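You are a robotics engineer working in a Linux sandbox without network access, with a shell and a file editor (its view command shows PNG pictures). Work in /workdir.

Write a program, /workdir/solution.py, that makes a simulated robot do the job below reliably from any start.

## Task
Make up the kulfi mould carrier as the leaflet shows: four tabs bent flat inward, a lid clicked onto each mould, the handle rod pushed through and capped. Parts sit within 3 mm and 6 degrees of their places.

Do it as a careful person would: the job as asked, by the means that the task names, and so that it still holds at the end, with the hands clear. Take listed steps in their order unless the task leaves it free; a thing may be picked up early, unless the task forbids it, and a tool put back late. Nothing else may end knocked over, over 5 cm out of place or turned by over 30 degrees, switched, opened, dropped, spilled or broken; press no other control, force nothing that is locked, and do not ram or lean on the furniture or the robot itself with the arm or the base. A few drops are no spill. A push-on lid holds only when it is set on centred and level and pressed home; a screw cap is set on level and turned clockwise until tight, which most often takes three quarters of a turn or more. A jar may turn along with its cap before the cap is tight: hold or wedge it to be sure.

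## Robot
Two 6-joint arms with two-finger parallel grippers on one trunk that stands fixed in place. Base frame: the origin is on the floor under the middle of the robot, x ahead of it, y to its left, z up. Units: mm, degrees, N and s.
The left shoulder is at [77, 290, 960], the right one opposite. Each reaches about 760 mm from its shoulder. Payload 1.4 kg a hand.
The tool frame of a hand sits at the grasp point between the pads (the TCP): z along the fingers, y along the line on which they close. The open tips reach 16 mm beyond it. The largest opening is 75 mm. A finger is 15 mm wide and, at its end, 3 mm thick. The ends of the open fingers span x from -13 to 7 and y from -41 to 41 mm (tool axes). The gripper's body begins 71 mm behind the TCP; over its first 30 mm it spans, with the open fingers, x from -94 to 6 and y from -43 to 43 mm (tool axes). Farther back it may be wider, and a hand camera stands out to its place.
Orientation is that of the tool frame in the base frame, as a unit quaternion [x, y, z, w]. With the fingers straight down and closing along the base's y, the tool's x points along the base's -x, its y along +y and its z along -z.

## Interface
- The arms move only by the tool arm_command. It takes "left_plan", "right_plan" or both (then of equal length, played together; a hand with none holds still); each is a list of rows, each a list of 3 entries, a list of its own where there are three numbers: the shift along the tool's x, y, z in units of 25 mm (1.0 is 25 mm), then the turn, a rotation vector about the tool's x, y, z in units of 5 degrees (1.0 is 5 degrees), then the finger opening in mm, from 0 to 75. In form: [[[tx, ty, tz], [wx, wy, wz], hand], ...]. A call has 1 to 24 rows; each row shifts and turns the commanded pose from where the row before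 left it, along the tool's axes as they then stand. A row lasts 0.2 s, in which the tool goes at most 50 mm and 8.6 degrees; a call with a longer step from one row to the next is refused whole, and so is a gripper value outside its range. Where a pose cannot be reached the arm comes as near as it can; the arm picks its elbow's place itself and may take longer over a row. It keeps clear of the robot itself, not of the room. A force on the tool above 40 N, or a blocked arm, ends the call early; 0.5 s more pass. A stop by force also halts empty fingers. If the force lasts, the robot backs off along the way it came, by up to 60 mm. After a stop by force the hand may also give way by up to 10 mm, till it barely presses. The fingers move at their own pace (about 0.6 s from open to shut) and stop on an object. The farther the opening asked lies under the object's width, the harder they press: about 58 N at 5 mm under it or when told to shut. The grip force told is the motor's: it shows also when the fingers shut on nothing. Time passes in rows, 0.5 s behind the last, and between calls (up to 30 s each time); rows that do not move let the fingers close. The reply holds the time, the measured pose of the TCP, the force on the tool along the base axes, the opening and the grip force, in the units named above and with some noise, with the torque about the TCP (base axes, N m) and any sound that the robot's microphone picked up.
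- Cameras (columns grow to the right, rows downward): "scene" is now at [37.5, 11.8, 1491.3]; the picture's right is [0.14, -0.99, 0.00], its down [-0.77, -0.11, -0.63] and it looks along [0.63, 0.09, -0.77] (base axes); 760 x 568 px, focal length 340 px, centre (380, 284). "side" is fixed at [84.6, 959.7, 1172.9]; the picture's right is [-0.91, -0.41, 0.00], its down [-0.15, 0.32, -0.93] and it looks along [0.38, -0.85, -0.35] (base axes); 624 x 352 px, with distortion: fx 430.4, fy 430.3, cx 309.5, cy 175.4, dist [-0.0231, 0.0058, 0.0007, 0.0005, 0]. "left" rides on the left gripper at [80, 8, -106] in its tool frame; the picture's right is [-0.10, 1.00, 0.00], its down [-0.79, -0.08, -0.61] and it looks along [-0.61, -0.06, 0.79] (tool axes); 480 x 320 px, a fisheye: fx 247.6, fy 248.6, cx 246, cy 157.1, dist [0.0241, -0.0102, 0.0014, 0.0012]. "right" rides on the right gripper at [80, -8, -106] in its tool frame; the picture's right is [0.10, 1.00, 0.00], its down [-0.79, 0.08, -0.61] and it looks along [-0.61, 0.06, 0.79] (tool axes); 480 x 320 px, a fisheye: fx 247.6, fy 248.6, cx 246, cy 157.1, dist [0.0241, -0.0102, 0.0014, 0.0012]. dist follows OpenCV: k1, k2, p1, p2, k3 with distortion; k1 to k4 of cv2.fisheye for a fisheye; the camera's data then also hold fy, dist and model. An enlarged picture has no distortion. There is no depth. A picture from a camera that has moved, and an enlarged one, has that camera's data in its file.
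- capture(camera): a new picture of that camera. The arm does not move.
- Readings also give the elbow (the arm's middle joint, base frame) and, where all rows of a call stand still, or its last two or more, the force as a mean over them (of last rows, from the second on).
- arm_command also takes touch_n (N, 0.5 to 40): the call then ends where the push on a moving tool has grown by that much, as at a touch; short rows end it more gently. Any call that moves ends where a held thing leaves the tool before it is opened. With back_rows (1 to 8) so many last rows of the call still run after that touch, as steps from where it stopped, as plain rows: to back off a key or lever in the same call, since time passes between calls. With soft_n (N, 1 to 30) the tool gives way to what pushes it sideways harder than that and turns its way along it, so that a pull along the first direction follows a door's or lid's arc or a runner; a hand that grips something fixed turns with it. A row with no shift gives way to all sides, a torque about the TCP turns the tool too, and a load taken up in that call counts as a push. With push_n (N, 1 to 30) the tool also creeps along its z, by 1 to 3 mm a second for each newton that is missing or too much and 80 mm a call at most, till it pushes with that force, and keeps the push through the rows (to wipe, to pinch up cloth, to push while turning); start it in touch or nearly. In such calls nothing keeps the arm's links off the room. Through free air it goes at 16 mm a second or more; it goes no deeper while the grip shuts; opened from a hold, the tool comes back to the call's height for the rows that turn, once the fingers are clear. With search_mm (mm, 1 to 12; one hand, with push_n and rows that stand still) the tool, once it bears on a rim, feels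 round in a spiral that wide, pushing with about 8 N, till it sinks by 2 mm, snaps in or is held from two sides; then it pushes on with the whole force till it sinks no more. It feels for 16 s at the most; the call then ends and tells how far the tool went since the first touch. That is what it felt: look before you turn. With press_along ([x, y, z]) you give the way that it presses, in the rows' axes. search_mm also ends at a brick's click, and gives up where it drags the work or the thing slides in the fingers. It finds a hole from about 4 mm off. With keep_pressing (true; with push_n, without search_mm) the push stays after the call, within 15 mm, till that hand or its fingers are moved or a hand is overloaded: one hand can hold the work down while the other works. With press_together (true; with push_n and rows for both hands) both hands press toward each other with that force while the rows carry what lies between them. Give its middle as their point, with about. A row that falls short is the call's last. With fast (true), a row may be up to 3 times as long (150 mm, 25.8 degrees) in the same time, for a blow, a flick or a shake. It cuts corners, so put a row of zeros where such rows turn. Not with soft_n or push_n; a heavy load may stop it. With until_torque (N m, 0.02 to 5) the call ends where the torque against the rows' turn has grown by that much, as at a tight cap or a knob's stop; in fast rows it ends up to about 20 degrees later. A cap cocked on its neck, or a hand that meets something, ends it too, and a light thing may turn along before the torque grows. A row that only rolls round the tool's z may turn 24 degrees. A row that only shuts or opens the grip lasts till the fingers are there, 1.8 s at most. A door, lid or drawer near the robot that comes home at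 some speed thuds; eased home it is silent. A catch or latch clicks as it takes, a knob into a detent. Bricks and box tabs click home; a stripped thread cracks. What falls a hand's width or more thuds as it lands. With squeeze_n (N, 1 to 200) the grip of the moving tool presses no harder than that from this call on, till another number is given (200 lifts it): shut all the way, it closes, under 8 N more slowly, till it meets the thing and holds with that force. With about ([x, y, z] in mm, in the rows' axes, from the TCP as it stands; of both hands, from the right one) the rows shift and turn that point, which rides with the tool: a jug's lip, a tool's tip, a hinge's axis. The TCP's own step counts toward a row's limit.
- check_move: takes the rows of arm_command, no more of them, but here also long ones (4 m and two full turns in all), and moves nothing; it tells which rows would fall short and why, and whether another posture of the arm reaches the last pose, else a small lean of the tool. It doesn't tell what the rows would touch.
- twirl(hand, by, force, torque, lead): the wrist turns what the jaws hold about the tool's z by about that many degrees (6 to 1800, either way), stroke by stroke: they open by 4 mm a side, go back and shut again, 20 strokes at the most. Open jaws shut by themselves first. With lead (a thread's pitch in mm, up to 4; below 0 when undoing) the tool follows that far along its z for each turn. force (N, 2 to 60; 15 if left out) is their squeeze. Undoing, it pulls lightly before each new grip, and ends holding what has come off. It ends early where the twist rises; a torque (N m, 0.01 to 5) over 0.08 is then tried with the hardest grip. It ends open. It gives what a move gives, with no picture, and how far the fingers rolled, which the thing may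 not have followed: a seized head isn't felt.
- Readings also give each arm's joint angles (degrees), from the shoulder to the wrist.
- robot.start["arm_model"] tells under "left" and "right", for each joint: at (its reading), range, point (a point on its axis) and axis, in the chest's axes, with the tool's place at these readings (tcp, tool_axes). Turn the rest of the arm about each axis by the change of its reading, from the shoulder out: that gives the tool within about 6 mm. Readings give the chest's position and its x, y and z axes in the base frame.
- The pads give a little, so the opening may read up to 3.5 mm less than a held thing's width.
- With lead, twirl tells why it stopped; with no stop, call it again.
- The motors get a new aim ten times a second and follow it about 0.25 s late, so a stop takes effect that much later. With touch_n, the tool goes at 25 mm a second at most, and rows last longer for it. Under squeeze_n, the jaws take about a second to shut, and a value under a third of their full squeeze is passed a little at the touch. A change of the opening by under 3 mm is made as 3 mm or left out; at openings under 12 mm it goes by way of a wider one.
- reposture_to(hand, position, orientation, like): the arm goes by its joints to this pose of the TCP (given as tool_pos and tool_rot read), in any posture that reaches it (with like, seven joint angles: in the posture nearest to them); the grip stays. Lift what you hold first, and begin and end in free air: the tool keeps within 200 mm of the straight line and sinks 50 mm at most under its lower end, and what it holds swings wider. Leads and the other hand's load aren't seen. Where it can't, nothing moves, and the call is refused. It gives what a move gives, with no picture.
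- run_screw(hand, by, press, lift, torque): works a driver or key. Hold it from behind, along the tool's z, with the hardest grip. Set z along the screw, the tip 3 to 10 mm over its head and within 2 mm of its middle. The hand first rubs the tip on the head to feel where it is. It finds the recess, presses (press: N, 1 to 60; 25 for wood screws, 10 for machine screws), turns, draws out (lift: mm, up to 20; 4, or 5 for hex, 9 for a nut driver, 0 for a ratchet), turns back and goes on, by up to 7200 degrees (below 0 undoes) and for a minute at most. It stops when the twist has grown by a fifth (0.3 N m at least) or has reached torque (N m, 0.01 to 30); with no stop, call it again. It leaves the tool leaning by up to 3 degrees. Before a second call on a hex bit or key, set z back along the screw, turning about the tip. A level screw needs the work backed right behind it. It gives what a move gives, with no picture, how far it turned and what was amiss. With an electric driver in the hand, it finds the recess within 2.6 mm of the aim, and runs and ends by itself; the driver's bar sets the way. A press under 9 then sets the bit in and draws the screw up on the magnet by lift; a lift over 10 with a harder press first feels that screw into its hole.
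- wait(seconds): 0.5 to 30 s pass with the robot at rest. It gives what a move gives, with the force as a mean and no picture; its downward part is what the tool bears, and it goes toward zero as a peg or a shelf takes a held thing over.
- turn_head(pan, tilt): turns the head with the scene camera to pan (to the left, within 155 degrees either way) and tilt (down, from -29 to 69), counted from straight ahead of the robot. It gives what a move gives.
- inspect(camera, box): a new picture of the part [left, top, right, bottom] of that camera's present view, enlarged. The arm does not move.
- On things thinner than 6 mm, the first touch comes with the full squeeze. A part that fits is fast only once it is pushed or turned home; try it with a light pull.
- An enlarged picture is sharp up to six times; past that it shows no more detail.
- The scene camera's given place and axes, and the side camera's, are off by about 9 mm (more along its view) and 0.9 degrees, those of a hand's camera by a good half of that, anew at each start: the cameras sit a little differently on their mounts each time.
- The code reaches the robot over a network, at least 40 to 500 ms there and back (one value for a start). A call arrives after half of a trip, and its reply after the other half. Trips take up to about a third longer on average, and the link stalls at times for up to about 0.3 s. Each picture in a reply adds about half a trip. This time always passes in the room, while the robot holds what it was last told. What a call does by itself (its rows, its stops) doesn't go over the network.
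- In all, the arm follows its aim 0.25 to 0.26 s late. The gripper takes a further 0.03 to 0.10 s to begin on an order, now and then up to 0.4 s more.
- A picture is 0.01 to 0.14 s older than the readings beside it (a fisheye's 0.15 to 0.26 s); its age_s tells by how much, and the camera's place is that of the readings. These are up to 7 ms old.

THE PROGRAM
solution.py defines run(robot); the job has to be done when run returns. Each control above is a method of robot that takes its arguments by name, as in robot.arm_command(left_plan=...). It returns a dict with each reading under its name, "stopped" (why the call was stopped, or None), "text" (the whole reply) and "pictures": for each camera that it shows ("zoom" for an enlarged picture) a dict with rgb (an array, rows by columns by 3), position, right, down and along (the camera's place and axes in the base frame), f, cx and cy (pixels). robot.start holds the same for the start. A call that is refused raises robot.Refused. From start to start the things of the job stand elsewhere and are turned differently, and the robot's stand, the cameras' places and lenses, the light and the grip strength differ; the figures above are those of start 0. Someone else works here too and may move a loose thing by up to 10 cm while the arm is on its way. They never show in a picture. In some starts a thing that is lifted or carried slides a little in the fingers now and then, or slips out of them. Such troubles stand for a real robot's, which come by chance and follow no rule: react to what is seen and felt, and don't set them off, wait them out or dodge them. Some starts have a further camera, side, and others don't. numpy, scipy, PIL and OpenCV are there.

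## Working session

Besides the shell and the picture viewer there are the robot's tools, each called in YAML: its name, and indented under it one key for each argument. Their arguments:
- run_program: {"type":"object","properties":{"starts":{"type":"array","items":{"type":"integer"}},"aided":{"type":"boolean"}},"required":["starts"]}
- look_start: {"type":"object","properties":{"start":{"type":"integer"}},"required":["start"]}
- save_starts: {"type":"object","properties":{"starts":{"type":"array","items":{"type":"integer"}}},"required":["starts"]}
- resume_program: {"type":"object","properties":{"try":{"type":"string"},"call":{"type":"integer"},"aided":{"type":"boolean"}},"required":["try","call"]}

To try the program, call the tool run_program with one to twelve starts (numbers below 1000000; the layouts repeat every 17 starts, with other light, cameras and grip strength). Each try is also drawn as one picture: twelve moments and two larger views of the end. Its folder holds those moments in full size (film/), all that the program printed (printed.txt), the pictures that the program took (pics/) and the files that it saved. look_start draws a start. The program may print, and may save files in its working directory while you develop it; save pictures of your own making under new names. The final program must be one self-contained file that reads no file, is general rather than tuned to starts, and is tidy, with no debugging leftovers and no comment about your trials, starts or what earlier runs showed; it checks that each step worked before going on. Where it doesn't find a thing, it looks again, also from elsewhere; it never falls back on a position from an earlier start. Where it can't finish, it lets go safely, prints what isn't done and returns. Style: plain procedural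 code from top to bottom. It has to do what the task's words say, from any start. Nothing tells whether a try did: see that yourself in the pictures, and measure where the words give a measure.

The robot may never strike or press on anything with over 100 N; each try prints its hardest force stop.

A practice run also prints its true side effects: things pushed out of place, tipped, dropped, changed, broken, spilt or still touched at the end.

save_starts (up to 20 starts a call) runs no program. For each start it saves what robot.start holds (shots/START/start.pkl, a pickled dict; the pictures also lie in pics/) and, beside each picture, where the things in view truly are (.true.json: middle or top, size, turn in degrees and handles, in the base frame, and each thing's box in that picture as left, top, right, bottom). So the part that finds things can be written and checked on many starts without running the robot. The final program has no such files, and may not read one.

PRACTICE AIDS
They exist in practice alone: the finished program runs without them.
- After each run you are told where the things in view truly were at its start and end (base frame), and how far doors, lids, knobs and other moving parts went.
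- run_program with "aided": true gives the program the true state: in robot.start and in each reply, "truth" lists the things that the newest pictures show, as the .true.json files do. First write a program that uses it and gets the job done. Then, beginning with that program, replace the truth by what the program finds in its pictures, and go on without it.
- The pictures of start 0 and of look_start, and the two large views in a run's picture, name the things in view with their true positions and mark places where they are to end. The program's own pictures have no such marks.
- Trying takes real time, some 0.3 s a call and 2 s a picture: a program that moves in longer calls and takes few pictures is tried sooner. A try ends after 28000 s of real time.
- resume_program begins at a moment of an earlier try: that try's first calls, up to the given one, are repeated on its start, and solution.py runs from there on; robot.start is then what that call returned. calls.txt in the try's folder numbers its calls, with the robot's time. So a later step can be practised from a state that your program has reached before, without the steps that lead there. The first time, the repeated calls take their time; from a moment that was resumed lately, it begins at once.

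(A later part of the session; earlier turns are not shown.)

```bash
cd /workdir/dev; cat job.py
```

```text
# ---------------------------------------------------------------- making room to work

def distance_to(things, kind, pose, most):
    return room_for(solids_of(things), placed(pose, SKINS[kind]), most)


def finished_carrier(spot):
    parts = [("pan", (0, 0, 0)), ("plate", (0, 0, DECK))] + [(kind, (x, y, z)) for x, y in HOLES for kind, z in (("mould", 2), ("lid", 79))]
    return [{"kind": kind, "pose": spot @ frame(None, p)} for kind, p in parts]


def free_places(w, thing):
    """Places on the table where a thing can wait, the handiest first."""
    others = [t for t in w["things"] if t is not thing]
    clear, carrier = solids_of(others), solids_of(finished_carrier(w["spot"]))
    places = []
    for x, y in [(x, y) for x in np.arange(max(w["front"], 335), 560, 20) for y in range(-400, 500, 20)]:
        for P in (fallen(x, y, 90), fallen(x, y, 270)) if lying(thing) else (upright(x, y),):
            body = placed(P, SKINS[thing["kind"]][::3])
            behind = x > w["spot"][0, 3] and abs(y - w["spot"][1, 3]) < 230
            room = min(room_for(clear, body, 45), room_for(carrier, body, 70) - 25)
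            if room > 20 and not behind:
                cost = (45 - room) / 10 + max(0, min(reach_of(arm, P) for arm in w["arms"].values()) - 400) / 25
                places.append((cost + gap(P, thing["pose"])[0] / 300, P))
    return [P for _, P in sorted(places, key=lambda p: p[0])]


def plan_aside(w, thing, suits=None):
    """A plan to set a thing at a free place, one that suits if that is given."""
    arms = [arm for arm in w["arms"].values() if plan_carry(w, arm, thing, [])["merit"] > POOR]
    if not arms and not thing.get("awkward"):
        thing["awkward"] = True
        return plan_aside(w, thing, suits)
    places = [P for P in (free_places(w, thing) if arms else []) if any(reach_of(arm, P) < 600 for arm in arms)]
    plans = []
    for P in places:
        if len(plans) < 4 and (suits is None or suits(P)):
            plan = best_plan(plan_carry(w, arm, thing, [P]) for arm in arms)
            plans += [dict(plan, merit=plan["merit"] - len(plans))] if plan["merit"] > POOR else []
    return best_plan(plans)


def plan_drag(w, arm, lid):
    """A way to bear on top of a lid that lies too far off to be gripped, and to draw it nearer along the table."""
    field, best, points = solids_of(w["things"], [lid]), {"merit": POOR}, hand_skin(0)
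    for short, tilt in [(s, t) for s in (0, 5, 10, 15) for t in range(36, 59, 2)]:
        G, cost = fingertips_at(hand_axes(0, tilt), (-short, 0, LID_HEIGHT)), short / 5
        score, pose = best_spin(arm, field, [lid["pose"]], G, range(0, 360, 4), 0, (0, 15, 45), best["merit"] + cost)
        for way in [-far * pose[:3, :3] @ turn([0, 0, a])[0] for far in (80, 50) for a in (0, -25, 25, -50, 50)] if score > POOR else ():
            poses = [shifted(pose @ G, way / 2)] + above(shifted(pose @ G, way), (0, 45))
            room = min(room_for(field, placed(shifted(pose, t * way), SKINS["lid"])) for t in (0.25, 0.5, 0.75, 1))
            if room > 5 and score - cost > best["merit"] and merit(arm, field, poses, points) > score - 3:
                best = {"merit": score - cost, "arm": arm, "thing": lid, "pose": pose, "grasp": G, "way": way}
    return best


def drag_nearer(w, plan):
    arm, lid, G = plan["arm"], plan["thing"], plan["grasp"]
    log("DRAG", arm["side"], "%.1f" % plan["merit"], lid["pose"][:3, 3], plan["way"], G[:3, 3], (plan["pose"] @ G)[:3, 2])
    lid["pose"] = plan["pose"]
    hover_over(w, arm, lid, shifted(lid["pose"] @ G, 45 * UP), 0)
    poses = [shifted(lid["pose"] @ G, part * plan["way"]) for part in np.linspace(0, 1, 21)]
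    poses = [T for T in poses if joints_to(arm, T) is not None]
    arrive(w, arm, shifted(poses[0], 12 * UP), 2.0, 4.0)
    bear(w, arm, [wound_up(arm, poses[0]), wound_up(arm, poses[0], -5 * UP)], 4)
    log("borne", way_to(arm, poses[0]), arm["force"])
    start = hand_pose(arm)
    bear(w, arm, [wound_up(arm, T, -5 * UP) for T in poses], 8)
    log("drawn", way_to(arm, poses[-1]), arm["force"])
    lid.update(pose=shifted(lid["pose"], (hand_pose(arm) - start)[:3, 3] * [1, 1, 0]), doubt=6, unseen=0)
    arm["hover"] = None
    relax(w, arm)
    draw_back(w, arm, 45 * UP)


def clear_away(w, things, suits=None):
    """Sets one of things at a free place that suits, or else draws one to where it can be taken. Returns whether it did."""
    plan = best_plan(plan_aside(w, t, suits) for t in things)
    if plan["merit"] > POOR:
        take(w, plan)
        set_down(w, plan["arm"], plan["goal"])
        plan["thing"]["tried"] = []
        return True
    stuck = [t for t in things if t["kind"] == "lid" and all(plan_carry(w, arm, t, [])["merit"] <= POOR for arm in w["arms"].values())]
    plan = best_plan(plan_drag(w, arm, t) for t in stuck for arm in w["arms"].values())
    if plan["merit"] > POOR:
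        drag_nearer(w, plan)
    return plan["merit"] > POOR


def choose_spot(w):
    """Where to build: within both arms' reach, with the pan along y and few things in the way."""
    fixed = [t for t in w["things"] if t["kind"] in ("block", "cradle", "rod", "cover", "plate")]
    best = (np.inf, None)
    for x in range(400, 451, 10):
        for y in range(60, 201, 10):
            spot = upright(x, y, TABLE, 90)
            room = min(distance_to(fixed, "pan", spot, 40), distance_to(fixed, "plate", shifted(spot, DECK * UP), 40))
            cost = len(crowding(w, spot)) + max(0, 25 - room) / 2 + max(0, x - y - 315) / 4
            cost += max(0, np.hypot(x - 27, y + 358) - 620) / 20 + max(0, w["front"] + 40 - x) / 12
            best = min(best, (cost, spot), key=lambda b: b[0])
    return best[1]


def crowding(w, spot):
    found = []
    for t in loose(w, "lid", "cap", "mould"):
        outside = np.abs(apply(inv(spot), t["pose"][:3, 3]))[:2] - [111, 62]
        if np.linalg.norm(np.maximum(outside, 0)) < {"lid": 38, "cap": 30, "mould": 55}[t["kind"]]:
            found.append(t)
    return found


def shut_in(w, spot):
    """The things that the finished carrier would make hard to take."""
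    fixed = [t for t in w["things"] if t["kind"] in ("block", "cradle", "rod", "cover", "leaflet", "beam", "bottle")]
    found = []
    for t in loose(w, "lid", "cap", "mould"):
        if gap(t["pose"], spot)[0] < 300:
            free, hemmed = [best_plan(plan_carry(dict(w, things=fixed + more), arm, t, []) for arm in w["arms"].values())["merit"]
                            for more in ([], finished_carrier(spot))]
            found += [t] if hemmed < min(free - 4, 0) else []
    return found


def place_pan(w):
    if carrier_built(w):
        return
    w["spot"] = w["spot"] if "spot" in w else choose_spot(w)
    while True:
        crowd = crowding(w, w["spot"]) or shut_in(w, w["spot"])
        if not crowd:
            break
        if not clear_away(w, crowd):
            raise Trouble("no way to move what stands where the pan has to go")
    pan = one(w, "pan")
    if all(np.any(np.array(gap(spun(pan["pose"], a), w["spot"])) > [12, 4]) for a in (0, 180)):
        plan = plan_carry(w, w["arms"]["left"], pan, [w["spot"]])
        if plan["merit"] <= POOR:
            raise Trouble("no way to move the pan")
        take(w, plan)
        set_down(w, plan["arm"], plan["goal"])


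# ---------------------------------------------------------------- the plate

ON_TABLE = [3, 3, 0.2, 0.05, 0.05, 1.5]


def attach(w, thing, seat):
    """Makes a thing part of the carrier, at seat in the plate's frame."""
    thing["seat"] = seat
    drop(w, thing)
    w["things"].append(thing)
    follow_plate(w)


def follow_plate(w):
    for thing in w["things"]:
        if "seat" in thing:
            thing["pose"] = one(w, "plate")["pose"] @ thing["seat"]


def look_at_carrier(w, arm):
    plate = one(w, "plate")
    view = look(w, arm, [(plate, ON_TABLE)])
    follow_plate(w)
    if plate["match"] < 0.5 and plate["seen"] > 20:
        raise Trouble("the carrier is not where it was")
    return view


def find_carrier(w):
    """Finds the carrier from the head, near its place or else farther off. Returns the picture."""
    plate = one(w, "plate")
    last = plate["pose"]
    view = head_look(w, [(plate, ON_TABLE)], 14)
    if plate["match"] < 0.6:
        wide = head_zoom(w, cloud(apply(last, SKINS["plate"][:, :3]), 110))
        poses = [upright(0, 0, last[2, 3], heading(last) + a) for a in range(-32, 33, 4)]
        tried = []
        for guess in candidates([wide], w["head"], "plate", poses, around(last, 120), 3, 6, 10):
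            plate["pose"] = guess["pose"]
            follow_plate(w)
            adjust([wide], w["head"], STILL, [(plate, ON_TABLE)], w["things"] + in_the_way(w), (6, 4, 3, 2, 1.5))
            tried.append((plate["match"] * min(plate["seen"], 100), plate["pose"]))
        plate["pose"] = max(tried, key=lambda t: t[0])[1]
        follow_plate(w)
        view = head_look(w, [(plate, ON_TABLE)])
    plate["pose"] = plate["pose"] if plate["match"] > 0.5 else last
    follow_plate(w)
    if plate["match"] <= 0.5:
        raise Trouble("the carrier is not to be seen")
    return view


def join_plate(w):
    pan, plate = one(w, "pan"), one(w, "plate")
    plate["pose"] = upright(*seen_at_height(w["head"], plate["pose"][:3, 3], TABLE + DECK), heading(plate["pose"]))
    pan["outline"], pan["solids"] = pan_outline(), SOLIDS["pan"][:4]
    attach(w, pan, frame(None, (0, 0, -DECK)))
    for x, y in TABS:
        attach(w, {"kind": "tab", "bend": 0, "fast": False, "rounds": 0}, upright(x, y, -1, 0 if x < 0 else 180))


def feel_for_slots(w, arm, T, along):
    """Lowers the plate onto the tabs and rubs it to and fro till they come through its slots."""
    top = shifted(T, 17 * UP)
    bear(w, arm, [wound_up(arm, top)], 3)
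    for side in (0, 4, -4, 8, -8):
        if short_of(arm, T) > 15:
            bear(w, arm, [wound_up(arm, shifted(top, side * along), -3 * UP)], 2)
            log("sweep", side, difference(hand_pose(arm), T))
    return short_of(arm, T) <= 15


def fit_plate(w):
    arm, pan, plate = w["arms"]["left"], one(w, "pan"), one(w, "plate")
    if carrier_built(w):
        return
    plan = plan_carry(w, arm, plate, [shifted(pan["pose"], DECK * UP)], [pan])
    if plan["merit"] <= POOR:
        raise Trouble("no way to take the plate")
    if gap(plan["goal"], pan["pose"])[1] > 90:
        pan["pose"] = spun(pan["pose"], 180)
    take(w, plan)
    head_look(w, [(pan, STANDING)])
    if pan["match"] < 0.6:
        raise Trouble("the pan is not where it was")
    travel(w, arm, shifted(hand_for(arm, pan["pose"]), (DECK + 42) * UP))
    look(w, arm)
    for _ in range(4):
        arrive(w, arm, shifted(hand_for(arm, pan["pose"]), (DECK + 30) * UP), 2.0, 3.0)
        head_look(w, [(plate, [4, 4, 0.7, 2, 2, 3]), (pan, [0.5, 0.5, 0.05, 0.01, 0.01, 0.3])])
        if min(plate["match"], pan["match"]) < 0.55:
            raise Trouble("the plate is not over the pan")
        arm["hold"] = inv(hand_pose(arm)) @ plate["pose"]
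        T = shifted(hand_for(arm, pan["pose"]), DECK * UP)
        arrive(w, arm, shifted(T, 26 * UP), 0.5, 2.0)
        if feel_for_slots(w, arm, T, pan["pose"][:3, 0]):
            break
        bear(w, arm, [wound_up(arm, shifted(T, 33 * UP))], 6)
    else:
        raise Trouble("the plate does not go over the tabs")
    bear(w, arm, [wound_up(arm, T), wound_up(arm, T, -4 * UP)], 4)
    log("home", difference(hand_pose(arm), T))
    let_go(w, arm, shifted(pan["pose"], DECK * UP))
    head_look(w, [(plate, [3, 3, 5, 2, 2, 2]), (pan, ON_TABLE)])
    miss = difference(plate["pose"], shifted(pan["pose"], DECK * UP))
    if plate["match"] < 0.6 or np.linalg.norm(miss[:3]) > 5 or np.linalg.norm(miss[3:]) > 2:
        raise Trouble("the plate does not lie flat on the pan")
    join_plate(w)


# ---------------------------------------------------------------- the tabs

def set_bend(w, tab, angle):
    tab["seat"], tab["bend"] = tab["seat"] @ frame(turn([0, angle - tab["bend"], 0])), angle
    follow_plate(w)


def bent(tab, angle):
    """The tab's frame if it were bent by angle; at 0, x points inward along the plate."""
    return tab["pose"] @ frame(turn([0, angle - tab["bend"], 0]))


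def fingertips_at(R, point):
    """A hand whose lowest finger corner is at the height of point, with the finger ends around it."""
    return frame(R, np.array(point) - R @ [6 * min(1.0, 2 * abs(R[2, 0])), 0, 16])


def tab_approach(tab, G, lean):
    """The open hand around an upright tab, leaning inward by lean."""
    return shifted(bent(tab, lean) @ G, -14.6 * np.tan(np.radians(lean - tab["bend"])) * bent(tab, 0)[:3, 0])


def plan_twist(w, arm, tab):
    field, outward = solids_of(w["things"], [tab]), np.sign(tab["seat"][1, 3] * tab["seat"][1, 1])
    best = {"merit": POOR}
    for lean, twist, cost in ((0, 50, 0), (12, 50, 0.5), (25, 50, 1.5), (0, 38, 3)):
        for azimuth, tilt in [(a, t) for a in (-90, 90) for t in (0, 5, 10, 15, 35, 40, 45, 50)]:
            G = fingertips_at(hand_axes(azimuth, tilt), (0, 2 * outward, 9))
            points, beat = hand_skin(16), best["merit"] + cost
            points = points[points[:, 2] < -10]
            poses = above(tab_approach(tab, G, lean + tab["bend"]), (0, 20, 45))
            score = merit(arm, field, poses, points, beat)
            if score > POOR:
                poses = [bent(tab, a) @ G for a in (25, twist)] + [bent(tab, twist) @ shifted(G, 26 * UP)]
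                score = min(score, merit(arm, field, poses, points * [1, 0.85, 1, 1], beat) + 2)
            if score - cost > best["merit"] and score > POOR + 2:
                best = {"merit": score - cost, "arm": arm, "grasp": G, "lean": lean + tab["bend"], "twist": twist}
    return best


def twist_tab(w, tab):
    """Grips a tab by its faces and turns it over, as far as the plate leaves room for the fingers."""
    plan = best_plan(plan_twist(w, arm, tab) for arm in w["arms"].values())
    if plan["merit"] <= POOR:
        raise Trouble("no way to grip a tab")
    arm, G = plan["arm"], plan["grasp"]
    log("twist", arm["side"], "%.1f" % plan["merit"], plan["lean"], plan["twist"], G[:3, 2])
    park(w, other_arm(w, arm))
    travel(w, arm, shifted(tab_approach(tab, G, plan["lean"]), 45 * UP), 16)
    look_at_carrier(w, arm)
    T = tab_approach(tab, G, plan["lean"])
    arrive(w, arm, shifted(T, 20 * UP), 1.5, 4.0)
    arrive(w, arm, T, 1.0, 1.0, 6.0)
    grip(w, arm, 0)
    bear(w, arm, [wound_up(arm, bent(tab, a) @ G, -1.5 * UP) for a in np.linspace(plan["lean"], plan["twist"], 10)], 13)
    log("twisted", difference(hand_pose(arm), bent(tab, plan["twist"]) @ G), arm["force"])
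    set_bend(w, tab, plan["twist"])
    relax(w, arm)
    grip(w, arm, 8)
    bear(w, arm, [wound_up(arm, tab["pose"] @ shifted(G, 26 * UP))])


def plan_poke(w, arm, point, without):
    """The best way to bring the shut fingertips down on point."""
    field, best = solids_of(w["things"], without), {"merit": POOR}
    for tilt in (0, 10, 20, 30, 40):
< truncated lines 323-529 >
... * UP, middle)]) for force in (21, 25))
    log("lid pressed", lid["fast"], difference(hand_pose(arm), T))
    let_go(w, arm, plate["pose"] @ seat)
    attach(w, lid, seat)


def press_lids(w):
    while empty_seats(w, "lid", LID_SEATS):
        press_lid(w, next_carry(w, "lid", empty_seats(w, "lid", LID_SEATS)))
        if not empty_seats(w, "lid", LID_SEATS):
            confirm(w)
    for lid in all_of(w, "lid"):
        if not lid["fast"] and not lid.get("poked"):
            lid["fast"] = any(poke(w, apply(lid["pose"], (0, 0, LID_HEIGHT)), [lid], 12, force) for force in (28, 34))
            lid["poked"] = True


# ---------------------------------------------------------------- the rod and its cap

def watch(w, arm, eye, axis):
    """Brings a hand's camera to where it sees an eye from low down, clear of the head's view. Returns its picture without the rod."""
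    field, best, points = obstacles(w, arm), (POOR, None), np.array([eye, eye - 40 * axis])
    for azimuth, distance, tilt in [(a, d, t) for a in np.roll((45, 35, 55, 25, 65), -w["blind"]) for d in (250, 290, 330) for t in (70, 60)]:
        R = hand_axes(azimuth, tilt)
        T = frame(R, np.mean(points, 0) - R @ (arm["mount"][:3, 3] + distance * unit((-0.3, 0, 0.95))))
        score = merit(arm, field, [T], hand_skin(arm["width"]), best[0] + 0.5)
        if score > best[0] and not any(hidden(points, w["head"][:3, 3], b, 15).any() for b in arm_body(dict(arm, q=joints_to(arm, T)))):
            best = (score, T)
    if best[1] is None:
        raise Trouble("no place to watch the rod from")
    travel(w, arm, best[1])
    note_reading(w, w["robot"].wait(seconds=1.5))
    box_ = pixel_box(arm["lens"], hand_camera(arm), cloud([eye - 25 * axis], 58), 40)
    return dict(hand_zoom(w, arm, box_), box=box_)


def changes(view, before):
    """A picture that is dark where a view differs from an earlier one of the same scene."""
    now, then, near = np.log(view["soft"]), np.log(before["soft"]), np.ones((5, 5))
    now -= np.median(now - then, axis=(0, 1))
    excess = np.maximum(now - cv2.dilate(then, near), cv2.erode(then, near) - now).max(2)
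    return make_view(dict(view, rgb=np.dstack([200 - 150 * np.clip(excess / 0.06 - 0.3, 0, 1)] * 3)))


def with_end_moved(arm, change):
    """The load's pose if its front end were off by change; a rod swings about its head."""
    pose = carried_thing(arm)["pose"]
    if arm["load"]["kind"] == "cap":
        return shifted(pose, change)
    swing = swung(pose, pose[:3, 3], np.degrees(np.cross(pose[:3, 2], change) / SHAFT))
    return shifted(swing, change + SHAFT * (pose - swing)[:3, 2])


def front_end(kind, pose, eye, tone):
    """The end of a rod or cap that goes in first, as a thing of its own. From high above, a rod may show by its shading alone."""
    if kind == "cap":
        return {"kind": "cap", "pose": pose}
    pose = pose @ frame(None, (0, 0, SHAFT))
    M = silhouette([(4, -44), (4, -30), (4, -16), (4, -1.6), (2.5, 0)], apply(inv(pose), eye), 24, tone)
    M = M[(M[:, 2] > -2) | (abs(M[:, 5]) > 0.9)]
    if eye[2] > TABLE + 500:
        M = np.vstack([M, M[M[:, 2] < -4] * [0.5, 0.5, 1, 1, 1, 1, 1, 1, 1]])
    return {"kind": "tip", "pose": pose, "outline": M, "middle": (0, 0, -20)}


def camera_on_plate(view, camera, plate, blockers):
    """The camera, shifted so that the plate is where the picture shows it. None if it does not show."""
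    seen = dict(plate)
    slide(view, camera, seen, 8 * camera[:3, :2].T, blockers)
    adjust([view], camera, STILL, [(seen, [2, 2, 2, 0.01, 0.01, 0.01])], blockers + [seen], [3, 2, 1.5, 1, 0.7])
    log("on plate %.2f/%d" % (seen["match"], seen["seen"]), (seen["pose"] - plate["pose"])[:3, 3])
    return shifted(camera, (plate["pose"] - seen["pose"])[:3, 3]) if seen["match"] > 0.5 and seen["seen"] > 10 else None


def lattice(spans, step):
    return np.stack(np.meshgrid(*[np.arange(-s, s + 0.1, step) for s in spans]), -1).reshape(-1, len(spans))


def camera_on_tip(view, camera, rod, blockers):
    """The camera, shifted so that the tip of the rod, which has play in the eyes, is where the picture shows it."""
    tip, change = front_end("rod", rod["pose"], camera[:3, 3], PLAIN), np.zeros(3)
    for span, step in ((6, 0.8), (1, 0.2)):
        shifts = change + lattice((span, span), step) @ camera[:3, :2].T
        support = scan(view, camera, tip, shifts, step, [b for b in blockers if b is not rod]) - 0.008 * np.linalg.norm(shifts, axis=1)
        change = shifts[support.argmax()]
    log("on tip %.2f" % support.max(), change)
    return shifted(camera, -change) if support.max() > 0.25 else camera


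def end_shift(arm, views, blockers, far):
    """How far from its supposed place the views, (picture, camera, tone), show the load's front end, and how well each does."""
    axis = carried_thing(arm)["pose"][:3, 2]
    side = unit(np.cross(UP, axis))
    axes = np.array([side, np.cross(axis, side), axis])

    def search(change, spans, step):
        shifts = lattice(spans, step) @ axes
        pose, kind = with_end_moved(arm, change), arm["load"]["kind"]
        support = np.array([scan(v, camera, front_end(kind, pose, camera[:3, 3], tone), shifts, step, blockers) for v, camera, tone in views])
        score = support.sum(0) - 0.004 * np.linalg.norm(change + shifts, axis=1)
        return score.max(), change + shifts[score.argmax()], support[:, score.argmax()]

    rough = max((search(k * 12 * axes[1], (min(far, 12), min(far, 6), 6), 1.2) for k in range(-(far // 12), far // 12 + 1)), key=lambda r: r[0])
    log("end", *rough[1:])
    return search(rough[1], (1.5, 1.5, 1.5), 0.25)[1:]


def sight_load(w, arm, watcher, target, far, before=None):
    """Corrects how the load is held from two pictures of its front end next to target, given the watcher's picture without it.

    Returns the size of the change, or None if the pictures do not both show the end."""
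    plate, camera = one(w, "plate"), hand_camera(watcher)
    points = cloud([apply(plate["pose"], target), apply(hand_pose(arm), working_point(arm))], 25 + far / 2)
    close = hand_zoom(w, watcher, before["box"] if before else pixel_box(watcher["lens"], camera, points, 40))
    parts = [t for t in w["things"] if "seat" in t] + [hand_body(a) for a in w["arms"].values()]
    views = []
    for view, camera, blockers in ((close, camera, parts), (head_zoom(w, points), w["head"], parts + in_the_way(w))):
        camera = camera_on_plate(view, camera, plate, blockers + [arm["load"]])
        if camera is not None and arm["load"]["kind"] == "cap":
            views.append((view, camera_on_tip(view, camera, one(w, "rod"), blockers + [plate, arm["load"]]), RED))
        elif camera is not None:
            views += [(view, camera, PLAIN)] + ([(changes(view, before), camera, DARK)] if view is close else [])
    change, support = end_shift(arm, views, parts + [plate], far) if views else (None, [0])
    log("end", change, support)
    if max(support) < 0.25 or before and (len(views) < 3 or min(support[1:]) < 0.25):
        return None
    arm["hold"] = inv(hand_pose(arm)) @ with_end_moved(arm, change)
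    return np.linalg.norm(change)


def steer_rod(w, arm, T, pivot, across, step):
    """Takes the rod's tip to where it is with the hand at T, by sliding the rod through pivot and turning it there."""
    for attempt in range(6):
        axis, way = carried_thing(arm)["pose"][:3, 2], way_to(arm, T)
        if np.linalg.norm(np.cross(axis, way)) < across * (1 + attempt / 5) and abs(way @ axis) < 2.5:
            return
        swing = np.degrees(np.cross(axis, way)) / np.linalg.norm(apply(T, working_point(arm)) - pivot)
        glide(w, arm, shifted(swung(hand_pose(arm), pivot, swing * (0.8 if attempt else 1)), (way @ axis) * axis), step)


def slide_rod(w, arm, far, step):
    glide(w, arm, shifted(hand_pose(arm), far * carried_thing(arm)["pose"][:3, 2]), step)


def thread_eye(w, arm, watcher, seat, depth, before):
    """Takes the rod's tip through the eye that lies depth mm along the seated rod. A miss shows by the carrier giving way."""
    plate, target = one(w, "plate"), apply(seat, (0, 0, depth))

    def line_up():
        return hand_for(arm, plate["pose"] @ seat @ frame(None, (0, 0, depth - SHAFT))), -(plate["pose"] @ seat)[:3, 2]

    def stop_short(short, across, aside=(0, 0, 0)):
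        T, back = line_up()
        if depth:
            steer_rod(w, arm, shifted(T, short * back + aside), (plate["pose"] @ seat)[:3, 3], across, 6.0)
        else:
            arrive(w, arm, shifted(T, short * back + aside), across, 1 + across, 6.0, back)

    find_carrier(w)
    for x, z in ((0, 0), (0, 0), (0, 2), (0, -2), (2, 0), (-2, 0), (0, 3.5), (0, -3.5)):
        for far in (12 if depth else 42, 12, 12, 24, 12):
            stop_short(24, 2.0)
            change = sight_load(w, arm, watcher, target, far, before)
            if change is not None and change < 3:
                break
        else:
            w["blind"] += 1
            raise Trouble("the rod's tip is not to be seen at the ear")
        stop_short(4.5, 0.9, (x, 0, z))
        log("before eye", way_to(arm, line_up()[0]), arm["force"])
        slide_rod(w, arm, short_of(arm, *line_up()) + 12, 2.5)
        find_carrier(w)
        if short_of(arm, *line_up()) < -6.5:
            sight_load(w, arm, watcher, target, 3, before)
        log("eye", way_to(arm, line_up()[0]), arm["force"])
        if short_of(arm, *line_up()) < -6.5:
            return
        slide_rod(w, arm, short_of(arm, *line_up()) - 22, 5.0)
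        find_carrier(w)
    raise Trouble("the rod does not go through an eye")


def push_rod(w):
    arm, watcher, plate, rod = w["arms"]["left"], w["arms"]["right"], one(w, "plate"), one(w, "rod")
    if rod is None:
        raise Trouble("the rod is missing")
    if "seat" in rod:
        return
    goal = plate["pose"] @ rod_seat(w)
    plan = plan_carry(w, arm, rod, [goal], [], -goal[:3, 2])
    if plan["merit"] <= POOR:
        raise Trouble("no way to take the rod")
    log("rod", "%.1f" % plan["merit"], (plan["pose"] @ plan["grasp"])[:3, 2], (plan["goal"] @ plan["grasp"])[:3, 2])
    seat, axis = inv(plate["pose"]) @ plan["goal"], goal[:3, 2]

    def along(short):
        return hand_for(arm, plate["pose"] @ seat @ frame(None, (0, 0, -short)))

    take(w, plan)
    T = along(SHAFT + 37)
    aloft = [swung(T, T[:3, 3], 22 * np.cross(axis, UP)), shifted(T, 90 * UP), shifted(T, (-90, 0, 60))]
    travel(w, arm, max(aloft, key=lambda P: hand_room(arm, solids_of(w["things"]), P, moving_skin(arm), 15)))
    before = watch(w, watcher, (plate["pose"] @ seat)[:3, 3], axis)
    travel(w, arm, T)
    look(w, arm)
    thread_eye(w, arm, watcher, seat, 0, before)
    before = watch(w, watcher, apply(plate["pose"] @ seat, (0, 0, 2 * EAR)), axis)
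    for short in (195, 155, 115):
        glide(w, arm, along(short), 8.0)
        log("along", way_to(arm, along(short)), arm["force"])
    steer_rod(w, arm, along(75), (plate["pose"] @ seat)[:3, 3], 3.0, 8.0)
    thread_eye(w, arm, watcher, seat, 2 * EAR, before)
    seat = seat @ frame(None, (0, 0, -short_of(arm, along(0), -axis)))
    let_go(w, arm, plate["pose"] @ seat)
    attach(w, rod, seat)


def back_rod(w, arm):
    """Pushes the rod home with the backs of the shut fingers, and leaves them there. Returns that pose in the plate's frame."""
    plate, rod = one(w, "plate"), one(w, "rod")
    goal, G = plate["pose"] @ rod_seat(w), shifted(grasps("rod")[0][0][0], (5, 0, -16))
    field, ways = obstacles(w, arm, [rod]), [(0, 0, 0), -22 * goal[:3, 2], 45 * UP - 22 * goal[:3, 2]]
    merits = {a: merit(arm, field, [shifted(spun(goal, a) @ G, d) for d in ways], hand_skin(0)) for a in range(-32, 33, 8)}
    spin = max(merits, key=lambda a: merits[a] - abs(a) / 16 * (merits[a] > POOR))
    if merits[spin] <= POOR:
        raise Trouble("no way to hold the rod")
    G = spun(rod_seat(w), spin) @ G
    travel(w, arm, shifted(plate["pose"] @ G, ways[-1]), 0)
    look_at_carrier(w, arm)
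    arrive(w, arm, shifted(plate["pose"] @ G, -20 * goal[:3, 2]), 1.5, 2.5)
    bear(w, arm, [wound_up(arm, plate["pose"] @ G, 1.0 * goal[:3, 2])], 3)
    log("backed", difference(hand_pose(arm), plate["pose"] @ G))
    attach(w, rod, rod_seat(w))
    return G


def press_cap(w):
    arm, other, plate, cap = w["arms"]["right"], w["arms"]["left"], one(w, "plate"), one(w, "cap")
    if cap is None:
        raise Trouble("the cap is missing")
    if "seat" in cap:
        return
    goal = plate["pose"] @ cap_seat(w)

    def plan_from(pose):
        return plan_carry(dict(w, things=[t for t in w["things"] if t is not cap]), arm, dict(cap, pose=pose), [goal], [], goal[:3, 2])

    for _ in range(3):
        if plan_from(cap["pose"])["merit"] < -2:
            clear_away(w, [cap], lambda P: reach_of(arm, P) < 520 and plan_from(P)["merit"] > -2)
    plan = dict(plan_from(cap["pose"]), thing=cap)
    if plan["merit"] <= POOR:
        raise Trouble("no way to bring the cap to the rod")
    log("cap", "%.1f" % plan["merit"], (plan["pose"] @ plan["grasp"])[:3, 2], (plan["goal"] @ plan["grasp"])[:3, 2], joints_to(arm, plan["goal"] @ plan["grasp"]))
    seat, back = inv(plate["pose"]) @ plan["goal"], goal[:3, 2]
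    take(w, plan)
    travel(w, arm, shifted(hand_for(arm, plate["pose"] @ seat), 45 * back))
    behind = back_rod(w, other)
    w["heard"] = ""
    for x, z in ((0, 0), (0, 0), (0, 1.5), (0, -1.5), (1.5, 0), (-1.5, 0), (0, 3), (0, -3)):
        arrive(w, arm, shifted(hand_for(arm, plate["pose"] @ seat), 42 * back), 1.5, 3.0, 8.0, back)
        if sight_load(w, arm, arm, apply(rod_seat(w), (0, 0, SHAFT)), 8) is None:
            raise Trouble("the cap is not to be seen at the ear")
        T, back = shifted(hand_for(arm, plate["pose"] @ seat), (x, 0, z)), (plate["pose"] @ seat)[:3, 2]
        middle, backing = apply(plate["pose"] @ seat, (0, 0, 8)), hand_pose(other)
        enter(w, arm, T, (19, 13, 8), back)
        if bear_in(w, arm, T, middle, back, 2.5) and short_of(other, backing, -back) < 5:
            break
        log("cap butts", way_to(arm, T), way_to(other, backing))
        bear(w, arm, [wound_up(arm, shifted(T, 30 * back))])
        bear(w, other, [wound_up(other, plate["pose"] @ behind, force * back) for force in (3, 1)], 3)
    else:
        raise Trouble("the cap does not go onto the rod")
    head = apply(plate["pose"] @ rod_seat(w), (0, 0, -16))
    for force in (12, 18, 24, 30):
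        snapped = pulse(w, [(arm, T, -force * back, middle), (other, plate["pose"] @ behind, force * back, head)])
        log("cap pressed", force, snapped, way_to(arm, T), difference(hand_pose(other), plate["pose"] @ behind))
        if snapped:
            break
    bear(w, other, [wound_up(other, shifted(hand_pose(other), -20 * back))])
    if not snapped:
        raise Trouble("the cap does not click onto the rod")
    let_go(w, arm, plate["pose"] @ seat, back)
    attach(w, cap, seat)
    cap["fast"] = True
    confirm(w)
```

```bash
cd /workdir/dev; sed -n 316,532p job.py
```

```text
    bear(w, arm, [wound_up(arm, tab["pose"] @ shifted(G, 26 * UP))])


def plan_poke(w, arm, point, without):
    """The best way to bring the shut fingertips down on point."""
    field, best = solids_of(w["things"], without), {"merit": POOR}
    for tilt in (0, 10, 20, 30, 40):
        G = fingertips_at(hand_axes(0, tilt), (0, 0, 0))
        score, pose = best_spin(arm, field, [frame(None, point)], G, range(0, 360, 15), 0, (8, 20, 45), best["merit"] + tilt / 10)
        if score - tilt / 10 > best["merit"]:
            best = {"merit": score - tilt / 10, "arm": arm, "pose": pose @ G}
    return best


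def poke(w, point, without, clear, force):
    """Presses down on a point of the carrier with the shut fingertips, from clear mm above. Returns whether it snapped."""
    plan, plate = best_plan(plan_poke(w, arm, point, without) for arm in w["arms"].values()), one(w, "plate")
    if plan["merit"] <= POOR:
        raise Trouble("no way to press on a %s" % without[0]["kind"])
    arm, G = plan["arm"], inv(plate["pose"]) @ plan["pose"]
    log("poke", arm["side"], "%.1f" % plan["merit"], plan["pose"][:3, 2], plan["pose"][:3, 0])
    park(w, other_arm(w, arm))
    travel(w, arm, shifted(plan["pose"], 45 * UP), 0)
    look_at_carrier(w, arm)
    T = plate["pose"] @ G
    arrive(w, arm, shifted(T, clear * UP), 1.0, 2.0)
    w["heard"] = ""
    bear(w, arm, [wound_up(arm, T)], 4)
    snapped = pulse(w, [(arm, T, -force * UP, apply(T, (3, 0, 16)))])
    log("pressed", difference(hand_pose(arm), T), arm["force"], snapped)
    bear(w, arm, [wound_up(arm, shifted(T, 45 * UP))], 12)
    return snapped


def flatten_tab(w, tab):
    under_tip = np.clip(22 * np.sin(np.radians(tab["bend"])) - 3.5, 9, 15)
    poke(w, apply(bent(tab, 0), (under_tip, 0, 3)), [tab], 18, 19)
    set_bend(w, tab, 90)


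def seen_bend(view, camera, tab):
    """The bend of a tab that a picture bears out best, or 0 if it shows none."""
    nudges = np.array([(x, y, z) for x in (-1, 0, 1) for y in (-1, 0, 1) for z in (-1, 0, 1)], float)
    poses = {a: shifted(bent(tab, a) @ frame(None, (0, 0, -1.5)), 4.5 * np.sin(np.radians(a)) * UP) for a in range(30, 91, 10)}
    support = {a: scan(view, camera, {"kind": "tab", "pose": P}, nudges, 0.8).max() for a, P in poses.items()}
    log("tab seen", np.array(list(support.values())))
    return max(support, key=support.get) if max(support.values()) > 0.13 else 0


def bend_tabs(w):
    while True:
        tabs = [t for t in all_of(w, "tab") if not t["fast"] and t["rounds"] < 4]
        if not tabs:
            return
        for tab in tabs:
            if tab["bend"] < 35:
                twist_tab(w, tab)
            if tab["bend"] < 90:
                flatten_tab(w, tab)
        park_both(w)
        view = find_carrier(w)
        for tab in tabs:
            angle = seen_bend(view, w["head"], tab)
            tab["fast"], tab["rounds"] = angle >= 80, tab["rounds"] + 1
            set_bend(w, tab, 90 if tab["fast"] else angle)


# ---------------------------------------------------------------- what sits on the carrier

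MOULD_SEATS = [frame(None, (x, y, 2 - DECK)) for x, y in HOLES]
LID_SEATS = [frame(None, (x, y, 79 - DECK)) for x, y in HOLES]


def rod_seat(w):
    """Where the rod ends up in the plate's frame, with its head to the left."""
    s = np.sign(one(w, "plate")["pose"][1, 0])
    return frame(turn([0, 0, 90 + 90 * s]) @ turn([0, 90, 0]), (s * (EAR + 1), 0, EYE))


def cap_seat(w):
    return rod_seat(w) @ frame(None, (0, 0, 2 * EAR + 3))


def seated(w, kind, seat):
    return next((t for t in all_of(w, kind) if "seat" in t and gap(t["seat"], seat)[0] < 22), None)


def leaning(pose, off):
    """The pose of a seated mould if it leant in its hole so that its mouth were off by off."""
    return swung(pose, apply(pose, (0, 0, DECK - 2)), np.degrees(np.cross(UP, off)) / (MOULD_HEIGHT - DECK + 2))


def seen_at(w, view, kind, seat):
    """How far off a seat, along the seat's axes, a picture from the head shows a part of a kind. None if it shows none there."""
    plate, known, level = one(w, "plate"), seated(w, kind, seat), kind in ("rod", "cap")
    pose = plate["pose"] @ seat
    guesses = [{"kind": kind, "pose": pose}]
    blockers = [t for t in w["things"] if "seat" in t and t is not known] + [plate] + in_the_way(w)
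    if kind == "mould":
        aside = dict(guesses[0])
        slide(view, w["head"], aside, 12 * np.eye(3)[:2], blockers)
        guesses.append({"kind": kind, "pose": leaning(pose, (aside["pose"] - pose)[:3, 3])})
    spread, reaches = ([0.3, 1.5, 6, 0.5, 0.1, 0.1], (8, 6, 4, 3, 2, 1)) if level else ([2, 2, 0.1, 0.01, 0.01, 0.01], (4, 3, 2, 1.5, 1))
    for guess in guesses:
        adjust([view], w["head"], STILL, [(guess, spread)], blockers, reaches)
    thing = max(guesses, key=lambda t: t["match"])
    off = apply(inv(pose), middle_of(thing)) - MIDDLES[kind]
    near = np.hypot(*off[:2]) < {"mould": 15, "lid": 7}.get(kind, 4.5)
    log("seat", kind, near, "%.2f/%d" % (thing["match"], thing["seen"]), off)
    return off if near and thing["match"] > 0.62 and (kind == "rod" or has_its_colour([view], w["head"], thing, blockers)) else None


def review(w):
    """Checks from the head which parts sit on the carrier. Returns the kinds of those that don't sit as they were thought to."""
    park_both(w)
    view, plate, amiss = find_carrier(w), one(w, "plate"), []
    for thing in loose(w, "mould", "lid", "cap", "rod"):
        if thing["pose"][2, 3] > TABLE + DECK or within_carrier(w, thing):
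            drop(w, thing)
    places = [("rod", rod_seat(w)), ("cap", cap_seat(w))] + [("lid", s) for s in LID_SEATS] + [("mould", s) for s in MOULD_SEATS]
    for kind, seat in places:
        known = seated(w, kind, seat)
        covered = kind == "mould" and seated(w, "lid", shifted(seat, 77 * UP))
        if (known or missing(w, kind) > 0) and not covered:
            off = seen_at(w, view, kind, seat)
            drop(w, known)
            if off is not None and kind == "mould" and np.hypot(*off[:2]) > 4:
                w["things"].append({"kind": kind, "pose": plate["pose"] @ leaning(seat, off), "lift": 68})
            elif off is not None:
                attach(w, known or {"kind": kind, "fast": kind in ("mould", "rod")}, seat @ frame(None, off))
            amiss += [kind] if known and not seated(w, kind, seat) else []
    return amiss


def confirm(w):
    for kind in review(w):
        raise Trouble("a %s does not sit in its place" % kind)


# ---------------------------------------------------------------- moulds and lids

def next_carry(w, kind, seats):
    """A plan to bring a loose thing of a kind to the one of seats that is farthest from the right arm."""
    plate, right = one(w, "plate"), w["arms"]["right"]
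    if not loose(w, kind):
        raise Trouble("a %s is missing" % kind)
    seat = max(seats, key=lambda s: reach_of(right, plate["pose"] @ s))
    goal, under = plate["pose"] @ seat, [seated(w, "mould", shifted(seat, -77 * UP))]
    for _ in range(4):
        plan = best_plan(plan_carry(w, arm, t, [goal], under) for t in loose(w, kind) for arm in w["arms"].values())
        if plan["merit"] > -4:
            return plan

        def suits(P):
            arms = [arm for arm in w["arms"].values() if reach_of(arm, P) < 600]
            return any(plan_carry(w, arm, {"kind": kind, "pose": P}, [goal], under)["merit"] > max(plan["merit"] + 2, -4) for arm in arms)

        if not clear_away(w, loose(w, kind)[:3], suits):
            if plan["merit"] > POOR:
                return plan
            break
    raise Trouble("no way to bring a %s to the carrier" % kind)


def set_mould(w, plan):
    arm, mould, plate = plan["arm"], plan["thing"], one(w, "plate")
    seat = inv(plate["pose"]) @ plan["goal"]
    take(w, plan)
    travel(w, arm, shifted(hand_for(arm, plate["pose"] @ seat), 70 * UP))
    for _ in range(4):
        look_at_carrier(w, arm)
        T = hand_for(arm, plate["pose"] @ seat)
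        if enter(w, arm, T, (56, 50, 44, 36)):
            break
        log("mould caught", difference(hand_pose(arm), T))
        bear(w, arm, [wound_up(arm, shifted(T, 70 * UP))])
    else:
        raise Trouble("a mould does not go into its hole")
    glide(w, arm, shifted(T, 18 * UP), 6.0)
    glide(w, arm, shifted(T, -1 * UP), 5.0)
    log("mould down", difference(hand_pose(arm), T))
    let_go(w, arm, plate["pose"] @ seat)
    attach(w, mould, seat)


def empty_seats(w, kind, seats):
    return [s for s in seats if not seated(w, kind, s)]


def set_moulds(w):
    while empty_seats(w, "mould", MOULD_SEATS):
        set_mould(w, next_carry(w, "mould", empty_seats(w, "mould", MOULD_SEATS)))
        if not empty_seats(w, "mould", MOULD_SEATS):
            confirm(w)


def press_lid(w, plan):
    arm, lid, plate = plan["arm"], plan["thing"], one(w, "plate")
    seat = inv(plate["pose"]) @ plan["goal"]
    mould = seated(w, "mould", shifted(seat, -77 * UP))
    take(w, plan)
    travel(w, arm, shifted(hand_for(arm, plate["pose"] @ seat), 35 * UP))
    w["heard"] = ""
    for _ in range(4):
        look_at_carrier(w, arm)
        T, middle = hand_for(arm, plate["pose"] @ seat), apply(plate["pose"] @ seat, (0, 0, 6))
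        mouth = shifted(T, 0.8 * (mould["pose"][:3, 3] - middle) * [1, 1, 0])
        enter(w, arm, mouth, (15, 10, 6))
        if bear_in(w, arm, mouth, middle, UP, 4):
            break
        bear(w, arm, [wound_up(arm, shifted(T, 28 * UP))])
    else:
        raise Trouble("a lid does not go onto its mould")
    lid["fast"] = any(pulse(w, [(arm, T, -force * UP, middle)]) for force in (21, 25))
    log("lid pressed", lid["fast"], difference(hand_pose(arm), T))
    let_go(w, arm, plate["pose"] @ seat)
    attach(w, lid, seat)
```

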